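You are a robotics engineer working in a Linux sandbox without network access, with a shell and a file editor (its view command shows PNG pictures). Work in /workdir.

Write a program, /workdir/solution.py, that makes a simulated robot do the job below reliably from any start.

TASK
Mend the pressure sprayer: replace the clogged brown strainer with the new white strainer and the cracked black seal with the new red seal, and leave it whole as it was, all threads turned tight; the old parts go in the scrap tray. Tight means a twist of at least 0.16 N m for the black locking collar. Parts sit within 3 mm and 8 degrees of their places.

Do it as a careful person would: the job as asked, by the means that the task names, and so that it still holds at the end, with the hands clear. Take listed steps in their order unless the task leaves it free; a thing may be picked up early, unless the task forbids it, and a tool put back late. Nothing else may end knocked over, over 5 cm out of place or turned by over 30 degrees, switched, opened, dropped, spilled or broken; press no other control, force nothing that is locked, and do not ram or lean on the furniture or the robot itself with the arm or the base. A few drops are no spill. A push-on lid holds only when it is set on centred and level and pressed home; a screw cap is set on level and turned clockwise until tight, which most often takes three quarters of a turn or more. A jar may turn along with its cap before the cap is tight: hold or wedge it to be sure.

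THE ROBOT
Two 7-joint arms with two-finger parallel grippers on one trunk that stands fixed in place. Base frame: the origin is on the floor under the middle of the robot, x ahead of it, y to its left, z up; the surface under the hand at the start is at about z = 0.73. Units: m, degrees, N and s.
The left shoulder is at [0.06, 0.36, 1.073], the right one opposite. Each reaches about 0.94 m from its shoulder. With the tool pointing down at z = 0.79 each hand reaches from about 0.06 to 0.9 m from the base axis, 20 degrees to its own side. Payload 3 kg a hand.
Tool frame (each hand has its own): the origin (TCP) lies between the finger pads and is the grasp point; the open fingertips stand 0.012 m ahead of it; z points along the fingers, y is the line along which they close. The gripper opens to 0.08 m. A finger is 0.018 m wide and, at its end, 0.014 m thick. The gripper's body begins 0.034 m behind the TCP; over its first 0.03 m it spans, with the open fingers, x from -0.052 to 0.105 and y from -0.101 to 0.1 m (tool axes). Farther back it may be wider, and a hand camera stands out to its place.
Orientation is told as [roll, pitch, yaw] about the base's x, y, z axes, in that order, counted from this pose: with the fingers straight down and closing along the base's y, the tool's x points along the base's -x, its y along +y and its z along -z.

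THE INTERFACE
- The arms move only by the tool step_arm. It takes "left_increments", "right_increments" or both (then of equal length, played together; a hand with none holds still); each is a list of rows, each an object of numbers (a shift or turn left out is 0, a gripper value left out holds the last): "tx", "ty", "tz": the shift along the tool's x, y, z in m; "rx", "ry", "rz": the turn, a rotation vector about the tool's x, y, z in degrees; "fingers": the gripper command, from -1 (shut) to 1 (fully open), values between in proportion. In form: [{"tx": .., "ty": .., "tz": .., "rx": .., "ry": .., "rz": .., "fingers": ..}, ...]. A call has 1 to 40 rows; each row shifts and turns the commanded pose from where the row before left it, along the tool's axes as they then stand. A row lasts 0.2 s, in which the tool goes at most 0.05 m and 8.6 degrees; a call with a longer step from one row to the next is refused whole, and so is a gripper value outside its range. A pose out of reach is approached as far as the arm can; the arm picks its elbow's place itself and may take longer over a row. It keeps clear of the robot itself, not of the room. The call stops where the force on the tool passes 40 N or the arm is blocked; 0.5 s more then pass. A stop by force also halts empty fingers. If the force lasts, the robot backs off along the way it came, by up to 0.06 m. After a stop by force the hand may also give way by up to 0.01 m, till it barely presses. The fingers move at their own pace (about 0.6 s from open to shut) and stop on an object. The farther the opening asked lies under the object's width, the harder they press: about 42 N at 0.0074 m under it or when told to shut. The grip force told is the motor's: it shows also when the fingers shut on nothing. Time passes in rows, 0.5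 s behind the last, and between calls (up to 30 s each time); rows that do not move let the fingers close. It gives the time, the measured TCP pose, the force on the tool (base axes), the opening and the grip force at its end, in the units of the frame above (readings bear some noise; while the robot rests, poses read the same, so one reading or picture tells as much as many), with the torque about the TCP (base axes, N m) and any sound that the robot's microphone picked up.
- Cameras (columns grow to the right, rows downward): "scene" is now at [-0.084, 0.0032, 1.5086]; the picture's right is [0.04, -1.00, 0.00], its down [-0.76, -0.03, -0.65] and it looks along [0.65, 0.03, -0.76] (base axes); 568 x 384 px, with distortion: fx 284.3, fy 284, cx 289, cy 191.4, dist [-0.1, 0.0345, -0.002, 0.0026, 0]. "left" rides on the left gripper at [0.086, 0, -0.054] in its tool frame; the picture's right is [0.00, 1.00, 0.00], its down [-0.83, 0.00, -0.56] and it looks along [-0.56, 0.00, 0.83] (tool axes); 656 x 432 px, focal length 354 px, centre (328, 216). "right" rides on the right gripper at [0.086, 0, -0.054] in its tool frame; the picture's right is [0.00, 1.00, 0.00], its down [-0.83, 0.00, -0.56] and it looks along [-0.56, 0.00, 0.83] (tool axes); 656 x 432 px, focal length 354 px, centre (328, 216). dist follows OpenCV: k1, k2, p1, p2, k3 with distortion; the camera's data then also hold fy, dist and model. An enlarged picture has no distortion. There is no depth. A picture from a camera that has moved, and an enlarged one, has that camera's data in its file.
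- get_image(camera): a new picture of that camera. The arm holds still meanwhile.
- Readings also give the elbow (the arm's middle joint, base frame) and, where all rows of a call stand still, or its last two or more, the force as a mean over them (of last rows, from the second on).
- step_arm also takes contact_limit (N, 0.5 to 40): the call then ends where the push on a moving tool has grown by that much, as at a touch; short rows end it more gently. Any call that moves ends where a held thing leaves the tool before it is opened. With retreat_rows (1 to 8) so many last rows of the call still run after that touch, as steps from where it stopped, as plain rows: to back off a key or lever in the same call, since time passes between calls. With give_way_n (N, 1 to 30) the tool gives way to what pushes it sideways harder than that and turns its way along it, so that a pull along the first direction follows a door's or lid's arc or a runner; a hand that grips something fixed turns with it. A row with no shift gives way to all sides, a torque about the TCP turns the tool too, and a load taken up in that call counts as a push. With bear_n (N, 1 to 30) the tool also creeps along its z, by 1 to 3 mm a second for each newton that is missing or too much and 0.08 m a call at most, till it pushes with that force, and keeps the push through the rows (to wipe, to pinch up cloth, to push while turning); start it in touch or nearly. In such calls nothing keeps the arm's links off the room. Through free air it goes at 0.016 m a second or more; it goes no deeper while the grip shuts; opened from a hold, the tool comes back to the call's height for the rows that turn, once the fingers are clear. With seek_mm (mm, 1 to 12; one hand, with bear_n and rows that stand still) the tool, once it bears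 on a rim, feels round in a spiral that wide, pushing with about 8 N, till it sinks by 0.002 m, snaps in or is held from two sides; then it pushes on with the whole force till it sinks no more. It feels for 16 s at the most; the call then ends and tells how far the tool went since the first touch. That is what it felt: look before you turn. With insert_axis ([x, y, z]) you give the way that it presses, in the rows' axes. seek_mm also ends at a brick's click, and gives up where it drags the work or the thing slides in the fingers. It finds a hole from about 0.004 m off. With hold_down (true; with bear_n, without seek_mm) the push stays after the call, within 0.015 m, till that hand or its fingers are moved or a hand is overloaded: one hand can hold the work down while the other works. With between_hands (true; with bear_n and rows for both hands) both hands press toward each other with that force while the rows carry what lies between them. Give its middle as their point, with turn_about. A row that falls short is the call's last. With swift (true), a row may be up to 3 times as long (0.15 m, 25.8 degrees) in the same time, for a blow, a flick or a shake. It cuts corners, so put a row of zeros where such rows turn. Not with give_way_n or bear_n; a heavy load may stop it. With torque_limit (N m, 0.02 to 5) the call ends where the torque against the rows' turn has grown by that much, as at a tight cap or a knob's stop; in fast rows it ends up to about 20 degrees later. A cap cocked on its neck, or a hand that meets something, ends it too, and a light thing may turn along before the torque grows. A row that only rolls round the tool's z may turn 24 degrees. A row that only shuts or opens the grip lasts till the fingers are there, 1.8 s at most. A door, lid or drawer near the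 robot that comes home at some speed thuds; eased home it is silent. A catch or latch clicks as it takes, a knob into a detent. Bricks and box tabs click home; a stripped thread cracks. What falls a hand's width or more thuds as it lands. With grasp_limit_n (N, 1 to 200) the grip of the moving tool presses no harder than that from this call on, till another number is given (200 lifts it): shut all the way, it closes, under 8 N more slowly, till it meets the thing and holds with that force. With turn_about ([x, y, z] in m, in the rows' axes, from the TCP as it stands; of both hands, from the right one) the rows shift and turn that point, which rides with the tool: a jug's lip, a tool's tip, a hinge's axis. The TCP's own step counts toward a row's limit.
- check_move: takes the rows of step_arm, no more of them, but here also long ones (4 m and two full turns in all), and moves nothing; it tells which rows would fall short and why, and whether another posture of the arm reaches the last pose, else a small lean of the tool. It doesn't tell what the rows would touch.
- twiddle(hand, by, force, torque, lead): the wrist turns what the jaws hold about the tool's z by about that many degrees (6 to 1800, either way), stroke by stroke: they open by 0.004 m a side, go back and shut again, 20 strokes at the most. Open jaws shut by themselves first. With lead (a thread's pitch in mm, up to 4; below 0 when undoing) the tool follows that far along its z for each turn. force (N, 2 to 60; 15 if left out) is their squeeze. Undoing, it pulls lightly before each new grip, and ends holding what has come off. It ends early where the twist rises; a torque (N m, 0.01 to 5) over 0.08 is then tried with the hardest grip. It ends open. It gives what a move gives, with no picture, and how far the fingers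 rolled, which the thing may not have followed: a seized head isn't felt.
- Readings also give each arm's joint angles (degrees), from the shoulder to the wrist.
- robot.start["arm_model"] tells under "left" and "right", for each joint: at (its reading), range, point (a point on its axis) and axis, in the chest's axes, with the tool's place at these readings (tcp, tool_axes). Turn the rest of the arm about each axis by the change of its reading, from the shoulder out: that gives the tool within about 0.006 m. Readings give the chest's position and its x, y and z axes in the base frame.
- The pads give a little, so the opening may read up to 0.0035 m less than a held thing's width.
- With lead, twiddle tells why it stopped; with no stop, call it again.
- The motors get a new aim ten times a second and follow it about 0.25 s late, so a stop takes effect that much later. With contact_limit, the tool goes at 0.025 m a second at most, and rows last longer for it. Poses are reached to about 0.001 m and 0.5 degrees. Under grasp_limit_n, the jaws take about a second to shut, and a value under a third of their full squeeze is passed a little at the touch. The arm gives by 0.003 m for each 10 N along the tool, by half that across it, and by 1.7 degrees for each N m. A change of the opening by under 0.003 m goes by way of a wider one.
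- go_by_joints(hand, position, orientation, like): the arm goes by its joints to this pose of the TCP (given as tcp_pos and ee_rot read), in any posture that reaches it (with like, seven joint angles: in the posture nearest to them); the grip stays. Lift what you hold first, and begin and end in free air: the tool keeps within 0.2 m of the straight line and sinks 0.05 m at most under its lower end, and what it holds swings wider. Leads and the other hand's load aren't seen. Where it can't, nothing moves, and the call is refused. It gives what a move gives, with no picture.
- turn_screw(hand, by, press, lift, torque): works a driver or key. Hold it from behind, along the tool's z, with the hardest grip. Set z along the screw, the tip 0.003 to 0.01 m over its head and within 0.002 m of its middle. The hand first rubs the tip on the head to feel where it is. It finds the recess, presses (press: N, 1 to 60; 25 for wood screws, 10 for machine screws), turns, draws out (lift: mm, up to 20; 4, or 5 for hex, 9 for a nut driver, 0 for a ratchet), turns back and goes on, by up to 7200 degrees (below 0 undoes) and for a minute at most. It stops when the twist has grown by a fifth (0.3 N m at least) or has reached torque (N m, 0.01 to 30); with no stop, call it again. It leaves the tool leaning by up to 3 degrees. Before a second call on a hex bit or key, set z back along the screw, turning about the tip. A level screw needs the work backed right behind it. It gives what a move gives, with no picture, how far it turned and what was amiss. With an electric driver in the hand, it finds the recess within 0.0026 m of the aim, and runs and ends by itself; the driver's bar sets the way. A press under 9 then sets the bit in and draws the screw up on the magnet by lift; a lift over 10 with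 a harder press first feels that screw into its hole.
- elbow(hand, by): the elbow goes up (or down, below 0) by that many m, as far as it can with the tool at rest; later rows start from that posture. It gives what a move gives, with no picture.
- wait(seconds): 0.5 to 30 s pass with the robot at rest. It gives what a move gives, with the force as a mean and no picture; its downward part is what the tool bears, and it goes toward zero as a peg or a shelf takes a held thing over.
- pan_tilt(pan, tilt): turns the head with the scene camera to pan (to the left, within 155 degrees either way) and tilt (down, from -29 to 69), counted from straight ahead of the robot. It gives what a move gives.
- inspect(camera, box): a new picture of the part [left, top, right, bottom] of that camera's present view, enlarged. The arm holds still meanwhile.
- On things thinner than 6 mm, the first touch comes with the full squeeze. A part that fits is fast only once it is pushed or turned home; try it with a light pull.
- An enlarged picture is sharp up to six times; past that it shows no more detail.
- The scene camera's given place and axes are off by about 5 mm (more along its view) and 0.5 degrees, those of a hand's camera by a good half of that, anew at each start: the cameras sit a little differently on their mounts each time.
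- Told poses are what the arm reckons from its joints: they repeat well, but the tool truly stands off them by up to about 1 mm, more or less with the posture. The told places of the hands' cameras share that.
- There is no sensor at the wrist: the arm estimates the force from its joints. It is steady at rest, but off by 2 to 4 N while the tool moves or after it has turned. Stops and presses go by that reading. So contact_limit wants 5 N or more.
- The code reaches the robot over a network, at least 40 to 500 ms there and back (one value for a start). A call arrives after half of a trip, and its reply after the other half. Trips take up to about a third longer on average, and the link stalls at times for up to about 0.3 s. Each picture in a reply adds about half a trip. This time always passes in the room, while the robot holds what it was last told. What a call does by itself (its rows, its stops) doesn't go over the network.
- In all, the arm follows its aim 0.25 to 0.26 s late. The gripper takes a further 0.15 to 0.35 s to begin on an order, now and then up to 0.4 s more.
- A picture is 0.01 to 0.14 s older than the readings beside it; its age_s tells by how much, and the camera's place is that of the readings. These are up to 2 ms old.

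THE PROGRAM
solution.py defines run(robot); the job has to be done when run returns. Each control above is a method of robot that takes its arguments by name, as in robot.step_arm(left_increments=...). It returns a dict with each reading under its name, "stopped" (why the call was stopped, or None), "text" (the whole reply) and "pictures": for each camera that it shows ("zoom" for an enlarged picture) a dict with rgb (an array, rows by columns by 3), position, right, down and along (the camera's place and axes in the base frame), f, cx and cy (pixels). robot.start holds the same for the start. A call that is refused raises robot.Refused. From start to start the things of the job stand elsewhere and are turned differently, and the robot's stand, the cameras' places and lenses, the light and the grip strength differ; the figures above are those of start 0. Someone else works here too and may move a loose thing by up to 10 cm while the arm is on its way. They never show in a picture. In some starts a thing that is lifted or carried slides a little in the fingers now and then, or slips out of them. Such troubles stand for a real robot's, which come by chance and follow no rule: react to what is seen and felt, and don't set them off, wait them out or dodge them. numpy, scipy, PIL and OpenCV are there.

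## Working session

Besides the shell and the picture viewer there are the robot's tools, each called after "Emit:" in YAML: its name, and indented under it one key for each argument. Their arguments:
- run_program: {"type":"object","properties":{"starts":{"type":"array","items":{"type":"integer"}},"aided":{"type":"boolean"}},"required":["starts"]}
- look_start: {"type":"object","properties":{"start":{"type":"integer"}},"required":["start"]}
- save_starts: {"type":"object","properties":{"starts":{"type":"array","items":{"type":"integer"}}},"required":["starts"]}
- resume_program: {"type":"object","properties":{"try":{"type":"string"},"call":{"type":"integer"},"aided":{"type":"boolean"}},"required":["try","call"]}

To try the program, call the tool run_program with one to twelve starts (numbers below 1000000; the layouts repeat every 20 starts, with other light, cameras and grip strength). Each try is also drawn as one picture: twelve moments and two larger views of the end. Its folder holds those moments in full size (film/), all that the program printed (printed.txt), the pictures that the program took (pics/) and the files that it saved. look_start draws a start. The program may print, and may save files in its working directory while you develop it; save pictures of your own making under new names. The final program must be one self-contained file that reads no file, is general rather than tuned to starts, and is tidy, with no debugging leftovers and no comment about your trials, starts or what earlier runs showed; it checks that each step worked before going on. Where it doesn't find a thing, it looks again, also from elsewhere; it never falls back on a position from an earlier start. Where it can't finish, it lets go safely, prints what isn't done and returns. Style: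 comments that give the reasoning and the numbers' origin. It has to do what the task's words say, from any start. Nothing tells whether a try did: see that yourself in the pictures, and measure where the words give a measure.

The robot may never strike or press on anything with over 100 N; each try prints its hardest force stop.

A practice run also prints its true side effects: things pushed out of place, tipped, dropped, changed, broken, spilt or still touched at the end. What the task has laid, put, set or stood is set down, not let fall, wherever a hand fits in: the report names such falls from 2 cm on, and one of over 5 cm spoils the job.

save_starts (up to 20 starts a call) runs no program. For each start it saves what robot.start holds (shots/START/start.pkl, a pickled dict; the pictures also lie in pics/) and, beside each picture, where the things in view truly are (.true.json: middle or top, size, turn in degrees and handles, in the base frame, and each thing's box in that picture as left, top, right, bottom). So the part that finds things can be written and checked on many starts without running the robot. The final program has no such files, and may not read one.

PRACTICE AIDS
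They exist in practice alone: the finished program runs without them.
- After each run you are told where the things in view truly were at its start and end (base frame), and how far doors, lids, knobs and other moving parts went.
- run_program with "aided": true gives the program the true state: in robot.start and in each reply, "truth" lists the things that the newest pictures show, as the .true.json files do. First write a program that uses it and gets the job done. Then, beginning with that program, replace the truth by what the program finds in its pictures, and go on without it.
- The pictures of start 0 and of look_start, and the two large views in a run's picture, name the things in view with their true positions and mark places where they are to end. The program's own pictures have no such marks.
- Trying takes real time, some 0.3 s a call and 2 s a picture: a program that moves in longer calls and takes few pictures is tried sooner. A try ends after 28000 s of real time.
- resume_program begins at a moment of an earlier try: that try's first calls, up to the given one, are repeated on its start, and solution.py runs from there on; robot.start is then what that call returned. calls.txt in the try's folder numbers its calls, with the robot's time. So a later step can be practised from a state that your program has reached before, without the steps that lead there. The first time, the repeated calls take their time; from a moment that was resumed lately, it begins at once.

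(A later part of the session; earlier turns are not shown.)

View /workdir/runs/037_start141/film.png

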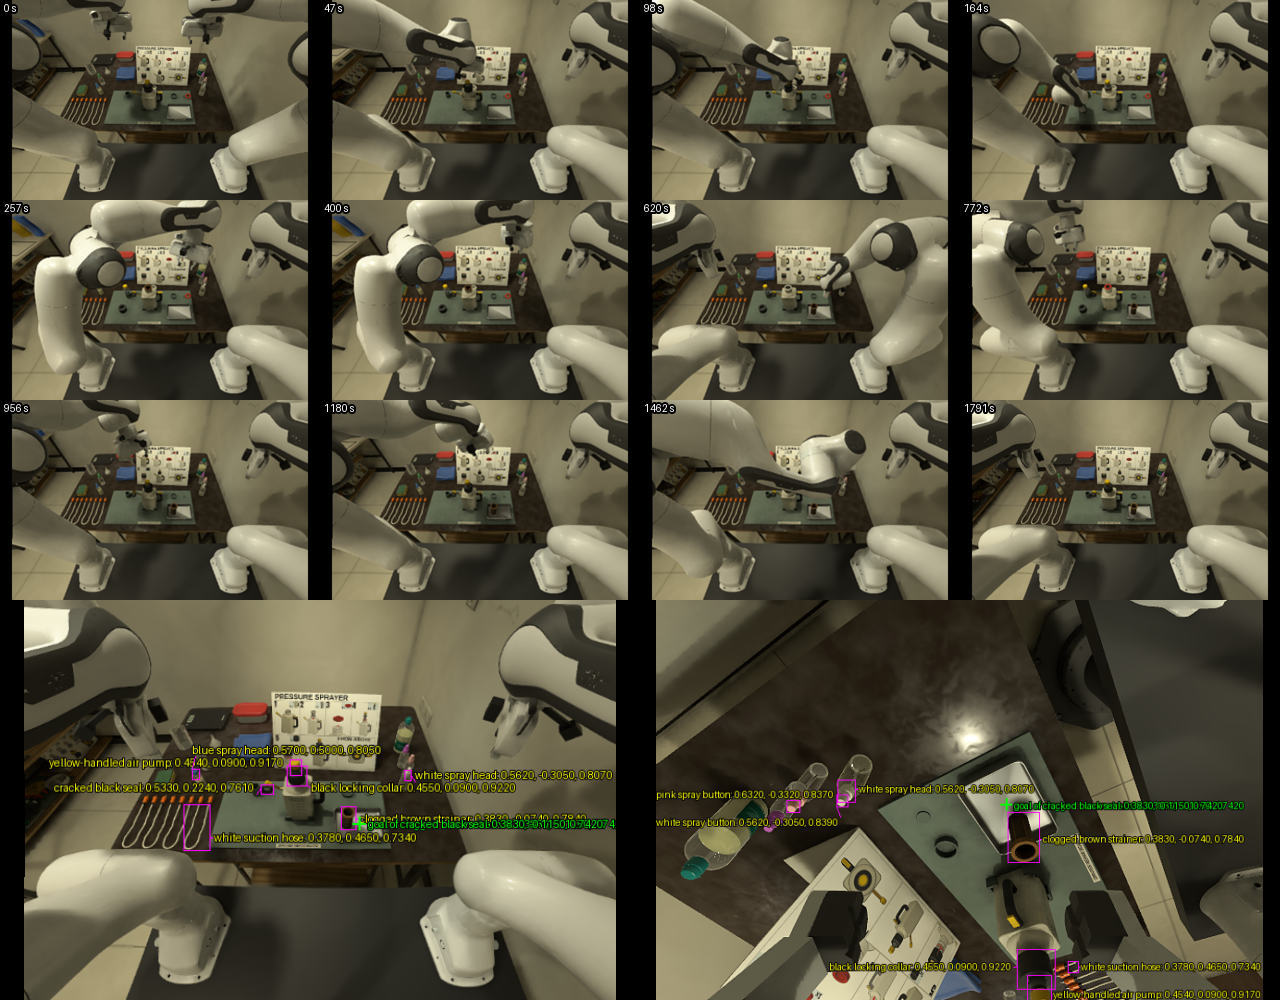

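```bash
cd /workdir && cat src/f_job.py | sed -n 1,470p
```

```text
# ---------------------------------------------------------------------------- finding things

TABLE = 0.73                    # about; the calibration finds the true height
TRIES = 8                       # at any one step: twice from each of the four sides that a hand looks from
STANDOFF = 0.045                # from so far off a grasp the camera sees the part past the fingers
CARRY, CREEP = 0.025, 0.012     # m a row: with a load, and close beside things


class Scout:
    """Moves the hands about the work place and finds things with the cameras."""

    def __init__(self, robot, parts):
        self.head, self.left, self.right = Head(robot), Hand(robot, "left"), Hand(robot, "right")
        self.bench = Bench(Pose(UP * (TABLE + BOARD_THICKNESS)), parts)     # as yet only its height is known
        self.setbacks = 0                   # in the present step

    @property
    def elsewhere(self):
        """A shift of the viewpoint for when looks keep failing: 0.1 m takes the lamp's glare off a part."""
        return 0.1 * (self.setbacks > 1) * spin(UP, 90 * self.setbacks) @ X

    def other(self, hand):
        return self.left if hand is self.right else self.right

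    def nearer_hand(self, point):
        return min(self.left, self.right, key=lambda hand: apart(hand.shoulder, point))

    def may_take(self, hand, pose):
        """Whether a pose seems in reach, with the hand (0.11 m in radius) 0.04 m off trunk, wall and parked hand."""
        other, body = self.other(hand), np.array([pose.at(-0.07), hand.wrist(pose)])
        parked = np.array([other.home.at(-0.12), other.wrist(other.home)])
        return (hand.may_reach(pose) and pose.foot[0] > 0.2
                and self.bench.board.to_local(body)[:, 1].min() > WALL + 0.15
                and np.linalg.norm(body - parked[:, None], axis=2).min() > 0.26
                and all(apart(body[1], place) > 0.04 for place in hand.barred))

    def clear_height(self, hand, pose, straight=False):
        """How high a pose must be to clear all things; over the board a load has only the sprayer to clear."""
        bench, level = self.bench, Pose(np.zeros(3), pose.axes)
        under = tallest = bench.board.foot[2] + TALLEST
        if straight and bench.on_board(pose.foot, -0.04):
            under = max([bench.neck.foot[2]] + [p.pose.foot[2] + p.shape.height for p in bench.stack()])
        fingers, body = (lowest_corner(boxes, pose.axes) for boxes in (finger_boxes(WIDE_OPEN), BODY))
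        load = hand.part.shape.lowest(level @ hand.grip) if hand.part else 0.0
        return max(under - min(load, fingers), tallest - body) + 0.02

    def crossing(self, hand, goal, straight=False):
        """The poses over the hand and over a goal between which the way is clear."""
        height = max(self.clear_height(hand, pose, straight) for pose in (hand.aim, goal))
        return [Pose(at_height(pose.foot, max(pose.foot[2], height)), pose.axes) for pose in (hand.aim, goal)]

    def reaches(self, hand, goal, room=None):
        """Whether the arm can come down to a pose without flipping its wrist, and with room for the forearm."""
        above = self.crossing(hand, goal)[1]
        high = hand.posture(above)
        low = None if high is None else hand.follow(high, [above, goal])
        return (low is not None and abs(high[4] - low[4]) < 75
                and (not room or room.clearance(hand.arm.forearm(low)) > Arm.RADIUS + 6 * MM))

    def low_way(self, hand, goal):
        """The poses by which a load can be carried straight and low to over a goal, or None."""
        risen, above = self.crossing(hand, goal, straight=True)
        is_ring = hand.part.shape in (SEAL, COLLAR)
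        for places in (self.bench.detour(risen.foot, above.foot) if is_ring else [], []):
            way = [hand.between(risen, above, share) for share in np.linspace(0, 1, len(places) + 2)]
            for pose, place in zip(way[1:], places):
                pose.foot[:2] = place[:2]
            if hand.follow(hand.joints, [hand.aim, *way, goal]) is not None:
                return way
        return None

    def transit(self, hand, goal):
        """Up, across and down. A load that keeps its attitude is carried low and slowly."""
        way = hand.part and angle(hand.aim.up, goal.up) < 30 and self.low_way(hand, goal)
        if way:
            hand.go(*way, goal, pace=CARRY)
        else:
            risen, above = self.crossing(hand, goal)
            hand.go(risen)
            hand.fly(above)
            hand.go(goal)

    def park(self, hand):
        if np.linalg.norm(hand.aim.foot - hand.home.foot) > 0.02:
            self.transit(hand, hand.home)

    def travel(self, hand, goal):
        self.park(self.other(hand))
        self.transit(hand, goal)

    def look_down(self, hand, point, aside=np.zeros(3)):
        """Aim the hand's camera at a point from 0.45 m over the board, as near to `aside` of it as the arm gets."""
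        place = at_height(point + aside, self.bench.board.foot[2] + 0.45)
        easy = at_height(hand.shoulder + [0.42, -0.2 * hand.side, 0], place[2])     # at half the arm's reach
        for eye in np.linspace(place, easy, 10, endpoint=False):
            # The camera looks 34 degrees off the tool's axis, so the tool leans nearly as far the other way.
            attitudes = [swing(-UP, point - eye) @ tool_axes(yaw) @ spin(Y, 30) for yaw in range(0, 360, 15)]
            poses = [Pose(eye - axes @ hand.mount.foot, axes) for axes in attitudes]
            poses = [pose for pose in poses if angle(pose.up, -UP) < 36 and self.may_take(hand, pose)]
            for pose in sorted(poses, key=hand.roll_to):
                if self.reaches(hand, pose):
                    self.travel(hand, pose)
                    return

    def survey(self, hand, centre, without=None):
        """The free room around a point. Each view leaves shadows and glare, so it takes three; nine after a setback."""
        views, sides = [], [(0.09, 180), (0.09, 300), (0.09, 60)]
        for distance, side in sides + [(0.25, side) for side in range(90, 450, 60) if self.setbacks]:
            self.look_down(hand, centre, distance * spin(UP, side) @ X)
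            views.append(hand.look(centre, WHOLE))
            hand.green = views[-1].green = self.bench.green_in(views[-1])
        for part in self.bench.parts:
            if part.see_through and part not in self.bench.stack() + [without, self.left.part, self.right.part]:
                self.bench.see_loose(views, part)
        return Room(self.bench, views, centre, without)

    def find_sprayer(self):
        """Find the sprayer by its yellow knob; the true one, unlike its pictures, has the board around it."""
        bench, rise = self.bench, NECK_HEIGHT + HEAD_SEAT
        knob_height = bench.board.foot[2] + rise + HEAD.height - 9 * MM         # of its middle
        for pan in (None, 30, -30):
            if pan:
                self.head.turn(pan, 48)
            view = self.head.look(self.head.whole.on_plane(self.head.whole.centre, TABLE)[0], 1.0)
            _, _, sizes, middles = cv2.connectedComponentsWithStats(np.uint8(view.mask("yellow")))
            found = []
            for knob in view.on_plane(middles[1:][sizes[1:, 4] > 10], knob_height):
                guess = Pose(at_height(knob, bench.board.foot[2] + rise))
                score, head = best_match([view], HEAD, [guess], lattice((0.02, 0.02, 0), 2 * MM), 2 * MM)
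                boards = [Pose(head.at(-rise), spin(UP, yaw)) for yaw in range(-45, 46)]
                framed, board = best_match([view], BOARD, boards, lattice((9 * MM, 9 * MM, 0), 3 * MM), 3 * MM)
                found.append((score + framed, head, board))
            for _, head, board in best_first(found)[:3]:
                close = self.head.look(head.to_world(HEAD.middle), 0.2)
                score, head = best_match([close], HEAD, [head], lattice((6 * MM, 6 * MM, 0), MM), MM)
                if score > 0.35:            # half of what a thing in plain sight has
                    board = Fit([view], BOARD, board, 5 * MM, (0, 0, 2), reach=4 * MM).pose
                    bench.board = Pose(head.at(-rise), board.axes)
                    self.head.green = bench.green_in(view)
                    bench.see_leaflet(view)
                    return
        raise Trouble("the sprayer was not found")

    def calibrate(self, hand):
        """Find how the hand's camera truly sits, and give the sprayer's head as this arm reckons it.

        Half a turn of the hand shows the error across the tool, a lean that along it, and a far
        view that of the camera's axes.
        """
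        head = self.bench.neck.shifted(UP * HEAD_SEAT)
        yaw = hand.bearing(head.foot)
        sights = []
        for turn, lean, place in ((0, 0, (0.05, 0, -0.17)), (0, 0, (0, 0, -0.075)),
                                  (180, 0, (0, 0, -0.075)), (60, -38, (0, 0, -0.095))):
            middle = head.to_world(HEAD.middle)
            axes = tool_axes(yaw - hand.side * (turn - 20)) @ spin(Y, lean)
            self.travel(hand, Pose(middle + axes @ place, axes))
            view = hand.look(middle, 0.11 if sights else 0.16)
            seen = head                     # sought over many times any camera's error, then finely for its depth
            for reach, step in (((0.045, 0.045, 0.03), 2 * MM), ((0.006, 0.006, 0.012), 0.7 * MM)):
                _, seen = best_match([view], HEAD, [seen], lattice(reach, step) @ view.camera.axes.T, 0.7 * step)
            fit = Fit([view], HEAD, seen, 0.01, 0, reach=MM)
            if fit.share < SURE:
                raise Mishap(f"the {hand.name} camera does not see the sprayer")
            if not sights:
                head = fit.pose
                hand.green = self.bench.green_in(hand.look(middle, WHOLE))
            sure = np.linalg.inv(np.linalg.inv(fit.weight) + np.eye(3) * (0.2 * MM) ** 2)     # with the arm's own noise
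            sights.append((hand.pose, view.camera.to_local(fit.pose.to_world(HEAD.middle)), np.linalg.cholesky(sure).T))

        def mount(x):
            return hand.mount @ Pose(x[:3], Rotation.from_rotvec(x[3:6]).as_matrix())

        def misses(x):
            seen = [weight @ ((tool @ mount(x)).to_world(point) - x[6:]) for tool, point, weight in sights]
            return np.concatenate(seen + [x[:3] / (4 * MM), x[3:6] / np.radians(0.25)])      # the mount's stated errors

        x = least_squares(misses, np.r_[np.zeros(6), head.to_world(HEAD.middle)], x_scale=MM).x
        if np.abs(misses(x)).max() > 8:     # standard errors: so far off is only a false find
            raise Mishap(f"the {hand.name} camera's views of the sprayer disagree")
        hand.mount = mount(x)
        return x[6:] - HEAD.middle

    def get_bearings(self):
        """Find the sprayer, and make both arms agree on where it is."""
        self.park(self.left)
        self.park(self.right)
        self.find_sprayer()
        self.left.arm.wall = self.right.arm.wall = self.bench.board.foot[1] + WALL
        main = self.nearer_hand(self.bench.neck.foot)
        second = self.calibrate(self.other(main))
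        self.bench.board.foot = second - UP * (NECK_HEIGHT + HEAD_SEAT)
        difference = self.calibrate(main) - second
        self.bench.board.foot += difference
        self.other(main).offset += difference
        self.other(main).aim = self.other(main).aim.shifted(difference)

    def find_tray(self):
        """Find the tray from above: where it was, or else over either half of the board."""
        bench, hand = self.bench, self.nearer_hand(self.bench.neck.foot)
        halves = [bench.board.to_world(np.array([x, y, 0])) for x in (-0.05, 0.05) for y in (-0.18, 0.18)]
        for place in ([bench.tray.foot] if bench.tray else []) + halves:
            self.look_down(hand, place)
            if bench.see_tray(hand.look(place, 0.3 if bench.tray else 0.45)):
                return
        raise Trouble("the scrap tray was not found")

    def guesses(self, part):
        """Where a part may be: where it was or fell, where the scene camera has it, then where the hands see it."""
        bench, doubtful = self.bench, []
        last, part.pose = part.pose, None
        if last:
            yield last
        if part.lost_at is not None:
            yield Pose(at_height(part.lost_at, bench.floor(part.lost_at)))
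        for camera, x, y in ([(self.head, 0.05, y) for y in (-0.25, 0.25)]
                             + [(None, x, y) for x in (0.13, -0.1) for y in (-0.05, -0.35, 0.25)]):
            place = bench.board.to_world(np.array([x, y, 0]))
            if camera:
                self.park(self.left)
                self.park(self.right)
                view = camera.look(place, 0.46)
            else:
                hand = self.nearer_hand(place)
                self.look_down(hand, place, self.elsewhere)
                view = hand.look(place, WHOLE)
            view.green = bench.green_in(view)
            for attitudes in (part.attitudes[:1], part.attitudes[1:]):
                found = bench.spot(view, part, attitudes)
                yield from [pose for score, pose in found[:3] if score > 0.5]
                doubtful += found
        yield from [pose for score, pose in best_first(doubtful)[:25] if score > CHANCE]

    def look_for(self, hand, part, guess):
        """A part's pose at or around a guess, or None. Two views have to agree on it.

        From above little hides it; from the side, past the tank rather than over it, its tilt shows.
        """
        bench, middle = self.bench, guess.to_world(part.shape.middle)

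        def shown(view, near, reach):
            return recognise([view], part, near, reach, (10, 20), bench.solids(), any_way=True, wary=True)

        self.look_down(hand, middle, self.elsewhere)
        above = hand.look(middle, 0.24)
        seen = shown(above, guess, (0.02, 0.02, 0))
        for _, near in [] if seen else bench.spot(above, part, part.attitudes)[:3]:
            seen = seen or shown(above, near, (4 * MM, 4 * MM, 0))
        if not seen:
            return None
        middle = seen.to_world(part.shape.middle)
        aside = 0.24 * unit(np.cross(UP, middle - bench.neck.foot))
        aside *= np.sign(aside @ (hand.shoulder - middle))
        for turn in (0, 180, 90, 270):
            self.look_down(hand, middle, spin(UP, turn) @ aside)
            side = hand.look(middle, 0.15)
            pose = shown(side, seen, (6 * MM, 6 * MM, 0.012))
            if pose:
                depths = np.arange(-15, 16)[:, None] * MM * unit(middle - side.camera.foot)
                _, pose = best_match([above, side], part.shape, [pose], depths, MM, bench.solids())
                fit = Fit([above, side], part.shape, pose, 3 * MM, 3, bench.solids(), grade=0.4 * MM)
                skin = fit.pose.to_world(part.skin)
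                sunk = max(bench.floor(skin).min() - skin[:, 2].min(), 0)
                # The tray's bright corners mirror rings that would lie under the floor or in the wall.
                if fit.share > SURE and sunk < 8 * MM and not bench.in_wall(fit.pose.to_world(part.shape.middle)):
                    return fit.pose.shifted(UP * sunk)
        return None

    def find(self, part):
        """Find a loose part; gives the hand that saw it."""
        tried = []
        for guess in self.guesses(part):
            middle = guess.to_world(part.shape.middle)
            if all(np.linalg.norm(middle - place) > 0.03 for place in tried):
                tried.append(middle)
                hand = self.nearer_hand(middle)
                part.pose = self.look_for(hand, part, guess)
                if part.pose:
                    return hand
        raise Mishap(f"the {part.name} was not found")


# ---------------------------------------------------------------------------- handling parts

class Handler(Scout):
    """Picks parts up, passes them from hand to hand and puts them down."""

    def choose(self, hand, room, options, suits):
        """The best of options (cost, tool pose, points in the tool's axes, ...) that the arm reaches.

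        Clearance counts up to 15 mm, less the cost; 2 mm is the least that the survey can vouch for.
        After setbacks chance has a say, so that what went wrong is not just done again.
        """
        ranked, chance = [], np.random.default_rng(self.setbacks)
        for option in options:
            cost, pose, points = option[:3]
            clearance = min(room.clearance(pose.to_world(points)), room.clearance(hand.wrist(pose)[None]) - Arm.RADIUS)
            if clearance > 2 * MM and self.may_take(hand, pose):
                cost += MM * (0.01 * hand.twist(pose) + max(self.setbacks - 1, 0) * chance.random())
                ranked.append((min(clearance, 15 * MM) - cost, option))
        ranked = (option for _, option in best_first(ranked) if suits(option))
        return next((o for o in itertools.islice(ranked, 300) if self.reaches(hand, o[1], room)), None)

    def grasps(self, part):
        """The ways to take a loose part, as (cost, tool pose, the hand's points, radius held, opening).

        The cost is the clearance that it takes to make up for a grip that is not plain, upright and centred.
        Past 58 degrees of tilt the hand's body would be on the table before the fingers.
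        """
        up = part.pose.up
        frame = Pose(part.pose.foot, swing(UP, up) @ spin(UP, np.degrees(np.arctan2(up[1], up[0]))))     # y is level
        grips = [(0.25 * MM * abs(lean) + 0.8 * abs(off), top_grip(part.deep, lean).shifted(X * off), part.bands[-1])
                 for lean in range(-25, 26, 5) for off in (-4 * MM, 0, 4 * MM)]
        leans = range(0, 360, 5 if part.shape is SEAL else 10)      # so low a thing leaves the hand few ways
        grips += [(10 * MM, grip_at(height, lean), band) for band in part.bands for lean in leans
                  for height in np.linspace(*band[:2], 2 * round((band[1] - band[0]) / 0.014) + 1)[1::2]]
        fine = part.shape.skin(spacing=2 * MM)          # no flange may come under the pads
        grips = [g for g in grips if box_distance(hand_boxes(2 * g[2][2] + 4 * MM), g[1].to_local(fine)) > 1.5 * MM]
        # In a tight place the fingers open less, or come askew to a lying part and turn it as they close.
        openings = [(PLAY, 0), (LEAST_PLAY, 0)]
        openings += [(0.55 * MM * abs(skew), skew) for skew in (-40, -20, 20, 40) if abs(up[2]) < 0.5]
        skin = frame.to_world(part.skin)
        for turned, (cost, grip, (low, high, radius)) in itertools.product(turnings(frame), grips):
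            square = turned @ grip
            tilt = angle(square.up, -UP)
            for play, skew in openings if tilt < 58 else ():
                pose, width = square.turned(spin(UP, skew), square.foot), opening(radius, play)
                points = pose.to_world(np.vstack([hand_points(width), hand_points(2 * radius)]))
                rise = max(0.0, (self.bench.floor(points) - points[:, 2]).max() + 2 * MM)
                pose = pose.shifted(UP * rise)
                # Raised off the floor, the pads still have to lie on 3 mm of the part's widest line.
                line = pose.to_local(frame.at(np.arange(low + MM / 2, high, MM)[:, None]))
                on_pads = np.abs(line[:, ::2] - [0, FINGERTIP - PAD]).max(axis=1) < PAD - MM / 2
                if on_pads.sum() >= 3 and box_distance(hand_boxes(width), pose.to_local(skin)) > 3 * MM:
                    awkward = rise + 0.1 * MM * tilt + abs(play - PLAY) + 8 * MM * self.bench.roofed(points)
                    yield cost + awkward, pose, hand_points(width), radius, width

    def way_out(self, room, part, pose, width):
        """A shift from a grasp to the open sky, along which the hand can come in and leave with the part; or None."""
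        skin, points = part.pose.to_world(part.skin), pose.to_world(hand_points(width))
        load, touching = (pose @ gripped(pose, part.pose)).to_world(part.skin), min(room.clearance(skin), 0) - MM
        ways = [UP, -pose.up] + [spin(UP, side) @ unit([2, 0, 1]) for side in range(0, 360, 20)]
        for length, way in itertools.product((STANDOFF, 0.08, 0.12), ways):
            if not self.bench.roofed(np.vstack([load, points]) + length * way) and all(
                    room.clearance(points + shift) > MM and room.clearance(load + shift) > touching
                    and box_distance(hand_boxes(width), pose.to_local(skin - shift)) > MM
                    for shift in np.arange(length, 0, -0.01)[:, None] * way):
                return length * way
        return None

    def meetings(self, giver, part, grip, radius):
        """Poses (giver's, taker's) in which the other hand can take a part by its top, the easiest first."""
        taker, giving = self.other(giver), grip.inverse()
        points = giving.to_world(np.vstack([hand_points(2 * radius), hand_points(opening(radius))]))
        boxes = np.vstack([finger_boxes(2 * part.rim), hand_boxes(opening(part.rim))])
        takes = turnings(top_grip(part.deep, 0))
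        takes = [(min(box_distance(boxes, take.to_local(points)), 0.01), take) for take in takes]

        def strain(hand, pose):         # 1 is about the limit; easiest is to point half down, half at the other hand
            return max(angle(pose.up, [0.2, -hand.side, -1]) / 55, hand.twist(pose) / 140)

        # Between the shoulders and over the board, high enough for a hand on its side to clear all things.
        place = np.array([max(self.bench.neck.foot[0] - 0.08, 0.5), 0.02, self.bench.board.foot[2] + TALLEST + 0.1])
        found = []
        for tilt, aside, roll in itertools.product(range(0, 91, 15), (-25, 0, 25), range(0, 360, 15)):
            axes = spin(UP, aside) @ spin(X, -taker.side * tilt) @ spin(UP, roll)
            pose = Pose(place - axes @ part.shape.middle, axes)
            effort = strain(giver, pose @ giving)
            for gap, take in takes if effort < 1 else ():
                if gap > 3 * MM and strain(taker, pose @ take) < 1:
                    found.append((effort ** 2 + strain(taker, pose @ take) ** 2 - 50 * gap, pose @ giving, pose @ take))
        return [pair for _, *pair in sorted(found, key=lambda item: item[0])]

    def plan_grasp(self, part, room, to_fit):
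        """The hand, its pose, the radius held and the opening.

        A part to be fitted is taken by its top, or else so as to suit a handover, or else anyhow.
        """
        nearer, grasps = self.nearer_hand(part.pose.foot), list(self.grasps(part))
        for choosy, hand in itertools.product((True, False) if to_fit else (False,), (nearer, self.other(nearer))):
            def suits(option):
                _, pose, _, radius, width = option
                grip = gripped(pose, part.pose)
                return (self.way_out(room, part, pose, width) is not None
                        and (not choosy or from_top(grip) or self.meetings(hand, part, grip, radius)))
            choice = self.choose(hand, room, grasps, suits)
            if choice:
                return hand, choice[1], *choice[3:]
        raise Mishap(f"no hand can get at the {part.name}")

    def pick_up(self, part, to_fit):
        """Find a loose part and take it; gives the hand that holds it."""
        hand = self.find(part)
        room = self.survey(hand, part.pose.to_world(part.shape.middle), part)
        for _ in range(4):
            hand, pose, radius, width = self.plan_grasp(part, room, to_fit)
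            way = self.way_out(room, part, pose, width)
            hand.open(width)
            self.travel(hand, pose.shifted(way))
            try:
                self.take(hand, part, pose, unit(way), radius)
            finally:
                hand.go(Pose(pose.foot + way, hand.aim.axes), pace=CARRY)
            if hand.part:
                return hand
        raise Mishap(f"the {part.name} does not lie still")

    def take(self, hand, part, pose, way, radius):
        """Close in on a part and grip it, unless a last look from close by calls for a new plan."""
        planned, width = part.pose, hand.width
        hand.go(pose.shifted(way * STANDOFF), pace=CREEP)
        close = hand.look(planned.to_world(part.shape.middle), part.shape.height + 0.07)
        seen = recognise([close], part, planned, [8 * MM] * 3, (8, 16), self.bench.solids(part), any_way=True)
        if not seen:
            raise Mishap(f"the {part.name} is no longer where it was")
        part.pose = seen
        held_at = UP * planned.to_local(pose.foot)[2]
        correction = seen.to_world(held_at) - planned.to_world(held_at)
        if np.linalg.norm(correction) > 5 * MM or angle(seen.up, planned.up) > 4:
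            return
        pose = pose.turned(swing(planned.up, seen.up), pose.foot).shifted(np.maximum(correction, [-1, -1, -MM]))
        hand.go(pose.shifted(way * 0.04))
        if hand.feel(-way * 0.04, slow=0) > 4 * MM or not hand.shut(radius):
            hand.open(width)
            raise Mishap(f"the fingers did not close on the {part.name}")
        hand.hold(part, seen)

    def hand_over(self, giver):
        """Let the other hand take the held part by its top; gives that hand, or None if they cannot meet."""
        taker, part = self.other(giver), giver.part
        for give, take in self.meetings(giver, part, giver.grip, giver.held_width / 2)[:60:3]:
            ready = take.shifted(-take.up * 0.1)
            if self.reaches(giver, give) and self.reaches(taker, ready) and self.reaches(taker, take):
                break
        else:
            return None
        self.travel(giver, give)
        taker.open(opening(part.rim))
        taker.fly(ready)
        taker.go(take.shifted(-take.up * 0.04))
        planned = give @ giver.grip
        view = taker.look(planned.to_world(part.shape.middle), part.shape.height + 0.06)
        giver.rest()
        view.blinds += [(giver.pose, low, high) for low, high in hand_boxes(giver.width)]
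        seen = recognise([view], part, planned, [0.01] * 3, (8, 16)) or planned
        take = Pose(seen.foot, swing(planned.up, seen.up) @ planned.axes) @ planned.inverse() @ take
        taker.go(take.shifted(-take.up * 0.03))
        taken = taker.feel(take.up * 0.03, slow=0) < 4 * MM and taker.shut(part.rim)
        if taken:
            giver.release()
            taker.hold(part, seen)
        else:
            taker.open(opening(part.rim))
        free = giver if taken else taker
        free.go(free.aim.shifted(-free.aim.up * 0.08))
        free.fly(free.home)
        return taker if taken else None

    def look_at_grip(self, hand):
        """A view of the held part and of what is just under it."""
        shape, held = hand.part.shape, hand.aim @ hand.grip
        view = hand.look(held.at(0.6 * shape.height - 0.015), 0.095 + 0.3 * shape.height)
        hand.check_grip(view)
        return view

    def put_down(self, hand, room, spots):
        """Set the held part down on the freest of the spots (cost, place); False if none is free.

        It is set as it lay or stood; but a seal, which would roll on its edge, goes flat if the grip allows.
        """
```

```bash
cd /workdir && cat src/f_job.py | sed -n 470,900p
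```

```text
        """
        part = hand.part
        axes = FINGERS_DOWN if part.shape is SEAL else hand.aim.axes
        points = np.vstack([hand_points(round(hand.width + 2 * LEAST_PLAY, 3)), hand.grip.to_world(part.skin)])
        poses = [hand.resting(spin(UP, turn) @ axes, np.zeros(3)) for turn in range(0, 360, 15)]
        options = [(cost, pose.shifted(spot), points, spot) for cost, spot in spots for pose in poses]
        choice = self.choose(hand, room, options, lambda option: not self.bench.roofed(option[1].to_world(points)))
        if not choice:
            return False
        _, pose, _, spot = choice
        self.travel(hand, pose.shifted(UP * 0.035))         # over the tray's rim, should that have been moved
        self.look_at_grip(hand)
        if self.bench.in_tray(spot):
            hiding = self.bench.solids() + [(part.shape, hand.pose @ hand.grip)]
            fit = Fit([hand.look(spot, WHOLE)], TRAY, self.bench.tray, 2 * MM, (0, 0, 2), hiding, grade=0.6 * MM)
            if fit.count > 20 and fit.share < CHANCE:
                raise Mishap("the tray is no longer where it was")
        hand.go(hand.resting(hand.aim.axes, spot + UP * 0.03))
        if hand.feel(-UP * 0.032, limit=7) > 8 * MM:        # aimed 2 mm deep, so that it does touch
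            hand.go(hand.aim.shifted(UP * 0.02))
            raise Mishap(f"something is in the way of the {part.name}")
        hand.release(LEAST_PLAY)
        hand.go(hand.aim.shifted(UP * 0.04), pace=CREEP)
        return True

    def set_aside(self, hand, room=None):
        """Put the held part on a free place on the board, on the hand's own side (the given room) if there is one."""
        for owner, known in ((hand, room), (self.other(hand), None)):
            middle = self.side_of_board(owner)
            spots = middle + lattice((0.15, 0.13, 0), 0.02)
            spots = spots[self.bench.on_board(spots, 0.045) & ~self.bench.in_tray(spots)]
            if self.put_down(hand, known or self.survey(hand, middle), [(0.02 * apart(s, middle), s) for s in spots]):
                return
        raise Mishap(f"there is no room to put the {hand.part.name} down")

    def side_of_board(self, hand):
        """A place on the board where a hand clears both the tank's wand and the pump's tube."""
        return self.bench.board.to_world(np.array([-0.05, 0.235 * hand.side, 0]))

    def lower_into(self, hand, mouth, pose, others, seat, hover):
        """Lower the held part along the axis of a thing (shape `mouth` at `pose`) until its foot is at height `seat`.

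        Both are measured in one picture, so what error the camera still has drops out.
        """
        part, axes = hand.part, tool_axes(hand.bearing(pose.foot))
        self.travel(hand, hand.resting(axes, pose.at(mouth.height + hover)))
        for gap in (hover, 6 * MM):
            hand.go(hand.resting(axes, pose.at(mouth.height + gap)))
            view = self.look_at_grip(hand)
            hiding = others + [(part.shape, hand.pose @ hand.grip)]
            # The rims are rings within rings, so a search can land a ring off; the expected place competes with it.
            _, found = best_match([view], mouth, [pose], lattice((6 * MM, 6 * MM, 0), MM), 0.7 * MM, hiding)
            fits = [Fit([view], mouth, guess, (MM, MM, 0.3 * MM), 0, hiding) for guess in (pose, found)]
            fit = fits[1] if fits[1].share > fits[0].share + 0.1 else fits[0]
            if fit.share > FOUND:
                pose = fit.pose
            elif gap == hover:
                self.set_aside(hand)
                raise Mishap(f"the place for the {part.name} is not in sight")
        start = hand.resting(axes, pose.at(mouth.height + 3 * MM))
        if not self.peck(hand, start, pose.foot[2] + mouth.height + 4 * MM - seat):
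            hand.go(start.shifted(UP * hover), pace=CREEP)
            raise Mishap(f"the {part.name} did not go in")
        hand.release()

    @staticmethod
    def peck(hand, start, depth):
        """Go down by `depth`; False if the part will not.

        The play is about as small as the servos' error, 0.5 mm. Where the part catches, it is
        lifted off and tried a little to one side. Fingertips that reach under its rim land first,
        a few mm early; it then sinks home by itself.
        """
        height, bottom = start.foot[2], start.foot[2] - depth
        for nudge in [0 * X] + [0.8 * MM * spin(UP, side) @ X for side in (0, 120, 240, 60, 180, 300)]:
            hand.go(Pose(at_height(start.foot + nudge, height), start.axes))
            entry = min(9 * MM, height - bottom)
            hand.feel(-UP * entry, slow=entry)
            if not hand.stopped and hand.aim.foot[2] > bottom + MM:
                hand.feel(UP * (bottom - hand.aim.foot[2]), slow=8 * MM)
            if hand.pose.foot[2] < bottom + 10 * MM:
                return True
            height = hand.pose.foot[2] + 4 * MM
        return False


def from_top(grip):
    """Whether a part is held so nearly along its axis that the hand can fit it."""
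    return angle(grip.up, -UP) < 26


# ---------------------------------------------------------------------------- the job

class Job(Handler):
    """The repair, step by step. Each step looks at how things stand first, so it can be tried again."""

    STROKE = 270                # degrees: what the last joint gives with a margin
    TIGHT = 0.45                # N m: the 0.16 asked for, and twice the reading's noise of 0.15
    DRIFT = 0.006               # N m: so much the torque reading may change with each degree that the wrist rolls

    def __init__(self, robot):
        self.old_strainer, self.new_strainer = strainer("old strainer", "brown"), strainer("new strainer", "white")
        self.old_seal, self.new_seal = seal("old seal", "dull black"), seal("new seal", "red")
        self.pump, self.collar = pump(), collar()
        self.order = [self.new_strainer, self.new_seal, self.pump, self.collar]
        super().__init__(robot, [self.old_strainer, self.old_seal] + self.order)

    def steps(self):
        return [("find the sprayer", self.find_whole_sprayer),
                ("take off the collar", self.take_off_collar),
                ("take out the pump", self.take_out_pump),
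                ("take out the old seal", lambda: self.take_out(self.old_seal)),
                ("take out the old strainer", lambda: self.take_out(self.old_strainer)),
                ("fit the new strainer", lambda: self.install(self.new_strainer)),
                ("fit the new seal", lambda: self.install(self.new_seal)),
                ("put back the pump", lambda: self.install(self.pump)),
                ("put back the collar", lambda: self.install(self.collar)),
                ("tighten the collar", self.tighten),
                ("see both old parts into the scrap tray", self.check_tray)]

    @property
    def main(self):
        """The hand that works at the sprayer."""
        return self.nearer_hand(self.bench.neck.foot)

    def holder(self, part):
        return next((hand for hand in (self.left, self.right) if hand.part is part), None)

    def find_whole_sprayer(self):
        self.get_bearings()
        for part in (self.old_strainer, self.old_seal, self.pump, self.collar):
            part.pose = self.bench.seat(part)

    def hover(self, hand, top):
        """Bring the hand over the top of the sprayer; after each setback it looks from another side."""
        pose = Pose(top + UP * STANDOFF, tool_axes(hand.bearing(top) - 30 * hand.side * (self.setbacks % 4)))
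        if apart(hand.aim.foot, top) < 0.01:
            hand.go(Pose(at_height(hand.aim.foot, pose.foot[2]), hand.aim.axes), pose, pace=CARRY)
        else:
            self.travel(hand, pose)

    def see_on_tank(self, hand, part, rise=0.0):
        """Look whether a part sits on the tank, well or badly; the hand stays over it."""
        bench = self.bench
        guess = bench.seat(part).shifted(UP * rise)
        top = guess.at(part.shape.height)
        self.hover(hand, top)
        view = hand.look(top - UP * 0.015, 0.11)
        others = bench.solids(part)
        seen = recognise([view], part, guess.shifted(UP * 2 * MM), (4 * MM, 4 * MM, 8 * MM), (8,), others)
        if seen:
            # One view leaves the depth open by some 2 mm; so if the proper place explains it as well, that is taken.
            free = Fit([view], part.shape, seen, MM, 1, others, reach=MM)
            proper = Fit([view], part.shape, guess, (MM, MM, 0.2 * MM), 0, others)
            if max(free.share, proper.share) < SURE:        # the bare neck's rings pass for half a white strainer
                seen = None
            elif proper.score + proper.share > free.score + free.share - 0.18:
                seen = proper.pose
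        if seen or part in bench.stack():
            part.pose = seen
        return seen is not None

    def top_of_tank(self):
        """The uppermost thing on the tank, as (shape, upright pose, what may hide it)."""
        bench, stack = self.bench, self.bench.stack()
        if not stack:
            return NECK, bench.neck, []
        shape = stack[-1].shape
        return shape, Pose(stack[-1].pose.at(shape.height) - UP * shape.height), bench.solids(stack[-1])

    def lift_off(self, hand, part):
        """Take the part that the hand has just seen on the tank straight up and off it."""
        top = part.pose.at(part.shape.height)
        pose = Pose(top - UP * (part.shape.height - part.shallow - FINGERTIP), hand.aim.axes)
        hand.open(opening(part.rim))
        hand.go(pose.shifted(UP * 0.03))
        if hand.feel(-UP * 0.03, slow=0) > 3 * MM or not hand.shut(part.rim):
            hand.open(opening(part.rim))
            raise Mishap(f"the fingers did not close on the {part.name}")
        hand.hold(part, part.pose)
        shape, under, others = self.top_of_tank()
        hand.go(pose.shifted(UP * (under.foot[2] + shape.height + 0.025 - (pose @ hand.grip).foot[2])), pace=CREEP)
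        view = self.look_at_grip(hand)
        if Fit([view], shape, under, MM, 1, others + [(part.shape, hand.pose @ hand.grip)]).share < CHANCE:
            hand.feel(pose.foot - hand.aim.foot)
            hand.release()
            raise Mishap(f"what was under the {part.name} came along with it")

    def collar_rise(self, hand):
        """How far the collar stands over its tight place, seen from between the open fingers."""
        part = self.collar
        view = hand.look(part.pose.at(0.025), 0.11)
        guess, others = Pose(part.pose.foot), self.bench.solids(part)
        _, guess = best_match([view], COLLAR, [guess], lattice((2 * MM, 2 * MM, 5 * MM), MM), 0.7 * MM, others)
        fit = Fit([view], COLLAR, guess, (MM, MM, 2 * MM), 1, others)
        if fit.share < FOUND:
            raise Mishap("the collar is not in sight")
        part.pose = fit.pose
        return part.pose.foot[2] - self.bench.seat(part).foot[2]

    def wind_back(self, hand, way):
        """Open the fingers around the collar and roll back for a stroke; `way` is 1 to undo, -1 to tighten.

        Gives the lowest pose for the grip: the pump's knob is under the palm, which stays 2 mm over it.
        """
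        knob = self.bench.seat(self.pump).at(PUMP.height)
        lowest = at_height(self.collar.pose.at(COLLAR.height), knob[2] - PALM + 2 * MM)
        above = lowest + UP * 4 * MM
        upright, back = tool_axes(hand.angles(hand.aim)[2]), tool_axes(hand.easy_yaw(above) - way * self.STROKE / 2)
        hand.open(opening(self.collar.rim))
        hand.go(Pose(at_height(above, hand.aim.foot[2]), upright), Pose(above, upright), Pose(above, back),
                pace=CREEP, roll=23)
        return Pose(lowest, hand.aim.axes)

    def turn_collar(self, hand, start, degrees, travel, **options):
        """Grip the collar and turn it, following the thread by `travel`; False if the turn was stopped."""
        hand.go(start, pace=2 * MM)
        if not hand.shut(self.collar.rim, squeeze=35):
            raise Mishap("the fingers did not close on the collar")
        return hand.move(start.turned(spin(UP, degrees), start.foot).shifted(UP * travel), **options)

    def comes_off(self, hand):
        """Lift the gripped collar, or put it back if the tank comes along.

        The tank is too light to be felt, so its shoulder is compared from picture to picture. From
        17 mm up a collar that slips is out of the fingers before it can catch its thread again.
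        """
        start, neck = hand.aim, self.bench.neck.foot
        before, rises = hand.look(neck, WHOLE), np.arange(-2, 19) * MM
        points = self.bench.board.to_world(np.vstack([lattice((0.055, 0.055, 0), MM), lattice((0.01, 0.11, 0), MM)]))
        points += UP * FIXTURES[0, 1, 2]        # the tank's shoulder, with the tops of handle and wand
        for lift in UP * np.c_[[7, 17]] * MM:
            hand.go(start.shifted(lift), pace=4 * MM)
            after, hiding = hand.look(neck, WHOLE), [(HEAD, self.collar.pose), (HEAD, self.collar.pose.shifted(lift))]
            shown = points[before.sees(points, hiding) & after.sees(points, hiding) & after.sees(points + lift, hiding)]
            was = sample(before.log, before.project(shown))
            changes = [np.std(sample(after.log, after.project(shown + UP * rise)) - was) for rise in rises]
            if rises[np.argmin(changes)] > lift[2] / 2:
                hand.feel(-lift)
                return False
        hand.hold(self.collar, self.collar.pose.shifted(lift))
        return True

    def unscrew(self, hand):
        """Undo the collar; ends holding it, lifted clear of its thread."""
        for _ in range(10):
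            start = self.wind_back(hand, 1)
            needed = (THREAD - self.collar_rise(hand)) / PITCH * 360
            degrees = np.clip(needed + 130, 90, self.STROKE)        # the height is good to a third of a turn
            limit = self.TIGHT + self.DRIFT * np.clip(needed + 40, 0, degrees)
            self.turn_collar(hand, start, degrees, PITCH * degrees / 360, roll=14, torque_limit=float(limit))
            self.collar.pose = self.collar.pose.shifted(hand.aim.foot - start.foot)
            if hand.roll_to(start) < 40:
                # A collar that has only just caught its thread jams backward; a little forward frees it.
                self.turn_collar(hand, self.wind_back(hand, -1).shifted(UP * MM), -60, -PITCH / 6, torque_limit=1.0)
            elif degrees > needed + 60 and self.comes_off(hand):
                return
        raise Trouble("the collar does not come off")

    def has_come_off(self, part, rise=0.0):
        """Whether a part is off the tank already, as after a slip; it is then looked for when it is needed."""
        if self.see_on_tank(self.main, part, rise):
            return False
        if not part.taken:
            raise Mishap(f"the {part.name} is not seen on the tank")
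        return True

    def take_off_collar(self):
        hand, room = self.main, None
        if not hand.part:
            if self.has_come_off(self.collar, THREAD / 2):
                return
            room = self.survey(hand, self.side_of_board(hand))
            self.travel(hand, Pose(self.collar.pose.at(0.09), tool_axes(hand.bearing(self.collar.pose.foot))))
            self.unscrew(hand)
            hand.go(hand.aim.shifted(UP * 0.06), pace=CREEP)        # straight up off the pump
        self.set_aside(hand, room)

    def take_out_pump(self):
        hand = self.main
        if not hand.part:
            if self.has_come_off(self.pump):
                return
            self.lift_off(hand, self.pump)
        self.lower_into(hand, STAND, self.bench.stand, [], self.bench.stand.foot[2], 0.025)

    def take_out(self, part):
        """Scrap an old part. If it falls where it cannot be had, the sprayer is mended first, which makes room."""
        astray = part.taken and not self.holder(part) and part not in self.bench.stack()
        if not astray or self.setbacks < TRIES // 2:
            self.scrap(part)

    def scrap(self, part):
        """Take an old part off the tank, or from where it has fallen, and set it down in the tray."""
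        bench, hand = self.bench, self.holder(part)
        self.find_tray()
        room = self.survey(hand or self.main, bench.tray.foot)
        may_be_on_tank = part in bench.stack() or not (part.pose or self.new_strainer.brought)
        if not hand and may_be_on_tank and self.see_on_tank(self.main, part):
            hand = self.main
            self.lift_off(hand, part)
        hand = hand or self.pick_up(part, to_fit=False)
        # The places keep a flange 7 mm off the walls. The seal goes toward one end, the strainer to the other.
        places = lattice((0.051, 0.021, 0), 0.01) + UP * TRAY_BOXES[0, 1, 2]
        wanted = X * (-0.02 if part is self.old_seal else 0.05)
        spots = [(0.05 * apart(place, wanted), bench.tray.to_world(place)) for place in places]
        # Only if the fingers fit in nowhere do they stop short, with their thick halves over the rim.
        spots += [(cost + 0.02, spot + UP * 0.014) for cost, spot in spots]
        if not (self.put_down(hand, room, spots) and self.is_scrapped(part)):
            raise Mishap(f"the {part.name} is not in the tray")

    def is_scrapped(self, part):
        """Look whether an old part lies in the tray."""
        bench, seen = self.bench, None
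        self.find_tray()
        if part.pose:
            view = self.main.look(part.pose.to_world(part.shape.middle), 0.16)
            seen = recognise([view], part, part.pose, (6 * MM, 6 * MM, 0), (8,), bench.solids(part))
        if not seen:
            self.find(part)
        return bench.in_tray(part.pose.to_world(part.skin)).all()

    def check_tray(self):
        for part in (self.old_seal, self.old_strainer):
            if self.holder(part) or not self.is_scrapped(part):
                self.scrap(part)

    def install(self, part):
        """Put a part on the tank, the collar on top of its thread, and see that it sits right."""
        hand, rise = self.holder(part), THREAD if part is self.collar else 0.0
        if part.brought and not hand:
            if self.see_on_tank(self.main, part, rise):
                if self.sits(part, rise):
                    return
                hand = self.main
                self.lift_off(hand, part)
            elif part is not self.order[0] and self.find(part) and part.pose.foot[2] < self.bench.neck.foot[2]:
                self.install(self.order[self.order.index(part) - 1])       # its fall may have knocked that one off
        hand = hand or self.pick_up(part, to_fit=True)
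        part.brought = True
        if not from_top(hand.grip):
            taker = self.hand_over(hand)
            if not taker:
                self.set_aside(hand)
                raise Mishap(f"the {part.name} could not be taken by its top")
            hand = taker
        # The collar hides more of what is under it, so it is measured from higher up.
        hover = 0.045 if part is self.collar else 0.025
        self.lower_into(hand, *self.top_of_tank(), self.bench.seat(part).foot[2] + rise, hover)
        if not (self.see_on_tank(hand, part, rise) and self.sits(part, rise)):
            raise Mishap(f"the {part.name} does not sit right")

    def sits(self, part, rise):
        """Whether a part was seen in its place.

        Stricter than the task: a seal on its spigot is only 2 mm high. Over a missing part it is 8 mm low, or more.
        """
        miss = part.pose.at(part.shape.height) - self.bench.seat(part).at(part.shape.height + rise)
        return np.hypot(*miss[:2]) < 3 * MM and -6 * MM < miss[2] < 1.5 * MM and angle(part.pose.up, UP) < 2.5

    def tighten(self):
        """Screw the collar down until, at its tight height, it stops a fresh turn at once.

        Long strokes end 75 degrees short of the thread's end, as judged by the collar's height.
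        The rest goes in short, slow ones, over which the torque reading has little room to drift.
        """
        hand, tight, short = self.main, False, 45
        self.hover(hand, self.collar.pose.at(COLLAR.height))
        for _ in range(14):
            lowest = self.wind_back(hand, -1)
            rise = self.collar_rise(hand)
            if tight and rise < 1.2 * MM:
                return
            degrees = float(np.clip(rise / PITCH * 360 - 75, short, self.STROKE))
            travel = np.clip(rise, 0, PITCH * degrees / 360)
            self.turn_collar(hand, lowest.shifted(UP * travel), -degrees, -travel, roll=12 if degrees > short else 4,
                             torque_limit=self.TIGHT + self.DRIFT * (degrees - short))
            tight = "torque" in hand.stopped and hand.roll_to(lowest) < 15
            self.collar.pose = self.collar.pose.shifted(-UP * travel)
        raise Trouble("the collar does not get tight")

    def attempt(self, step):
        """Do a step, again after each mishap."""
        self.setbacks = 0
        while self.setbacks < TRIES:
            try:
                return step()
            except Mishap as mishap:
                print(f"Setback: {mishap}.")
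                self.setbacks += 1
        raise Trouble(f"{TRIES} tries went wrong")

    def clear_hands(self):
        """Set down what is still held, on a free place or else by touch, and take the hands away."""
        for hand in (self.left, self.right):
            if hand.part and self.setbacks < 2:
                self.set_aside(hand)
            elif hand.part:
                spot = self.side_of_board(hand) + X * 0.05      # in reach however near the board stands
                self.travel(hand, hand.resting(tool_axes(hand.bearing(spot)), spot + UP * TALLEST))
                if hand.feel(-UP * TALLEST) > 8 * MM and not hand.stopped:
                    raise Mishap(f"the {hand.part.name} could not be lowered")
                hand.release()
            else:
                hand.open(hand.width + 6 * MM)      # the fingers may still be on the collar
            self.park(hand)


def run(robot):
    job = Job(robot)
    steps = job.steps()
    try:
        while steps:
            job.attempt(steps[0][1])
            steps.pop(0)
        print("The sprayer is mended and the old parts are in the scrap tray.")
    except (Trouble, robot.Refused) as trouble:
        print(f"Stopped: {trouble}. Not done: {', '.join(name for name, _ in steps)}.")
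    try:
        job.attempt(job.clear_hands)
    except (Trouble, robot.Refused):
        print("Not done: the hands are not clear of the work.")
```

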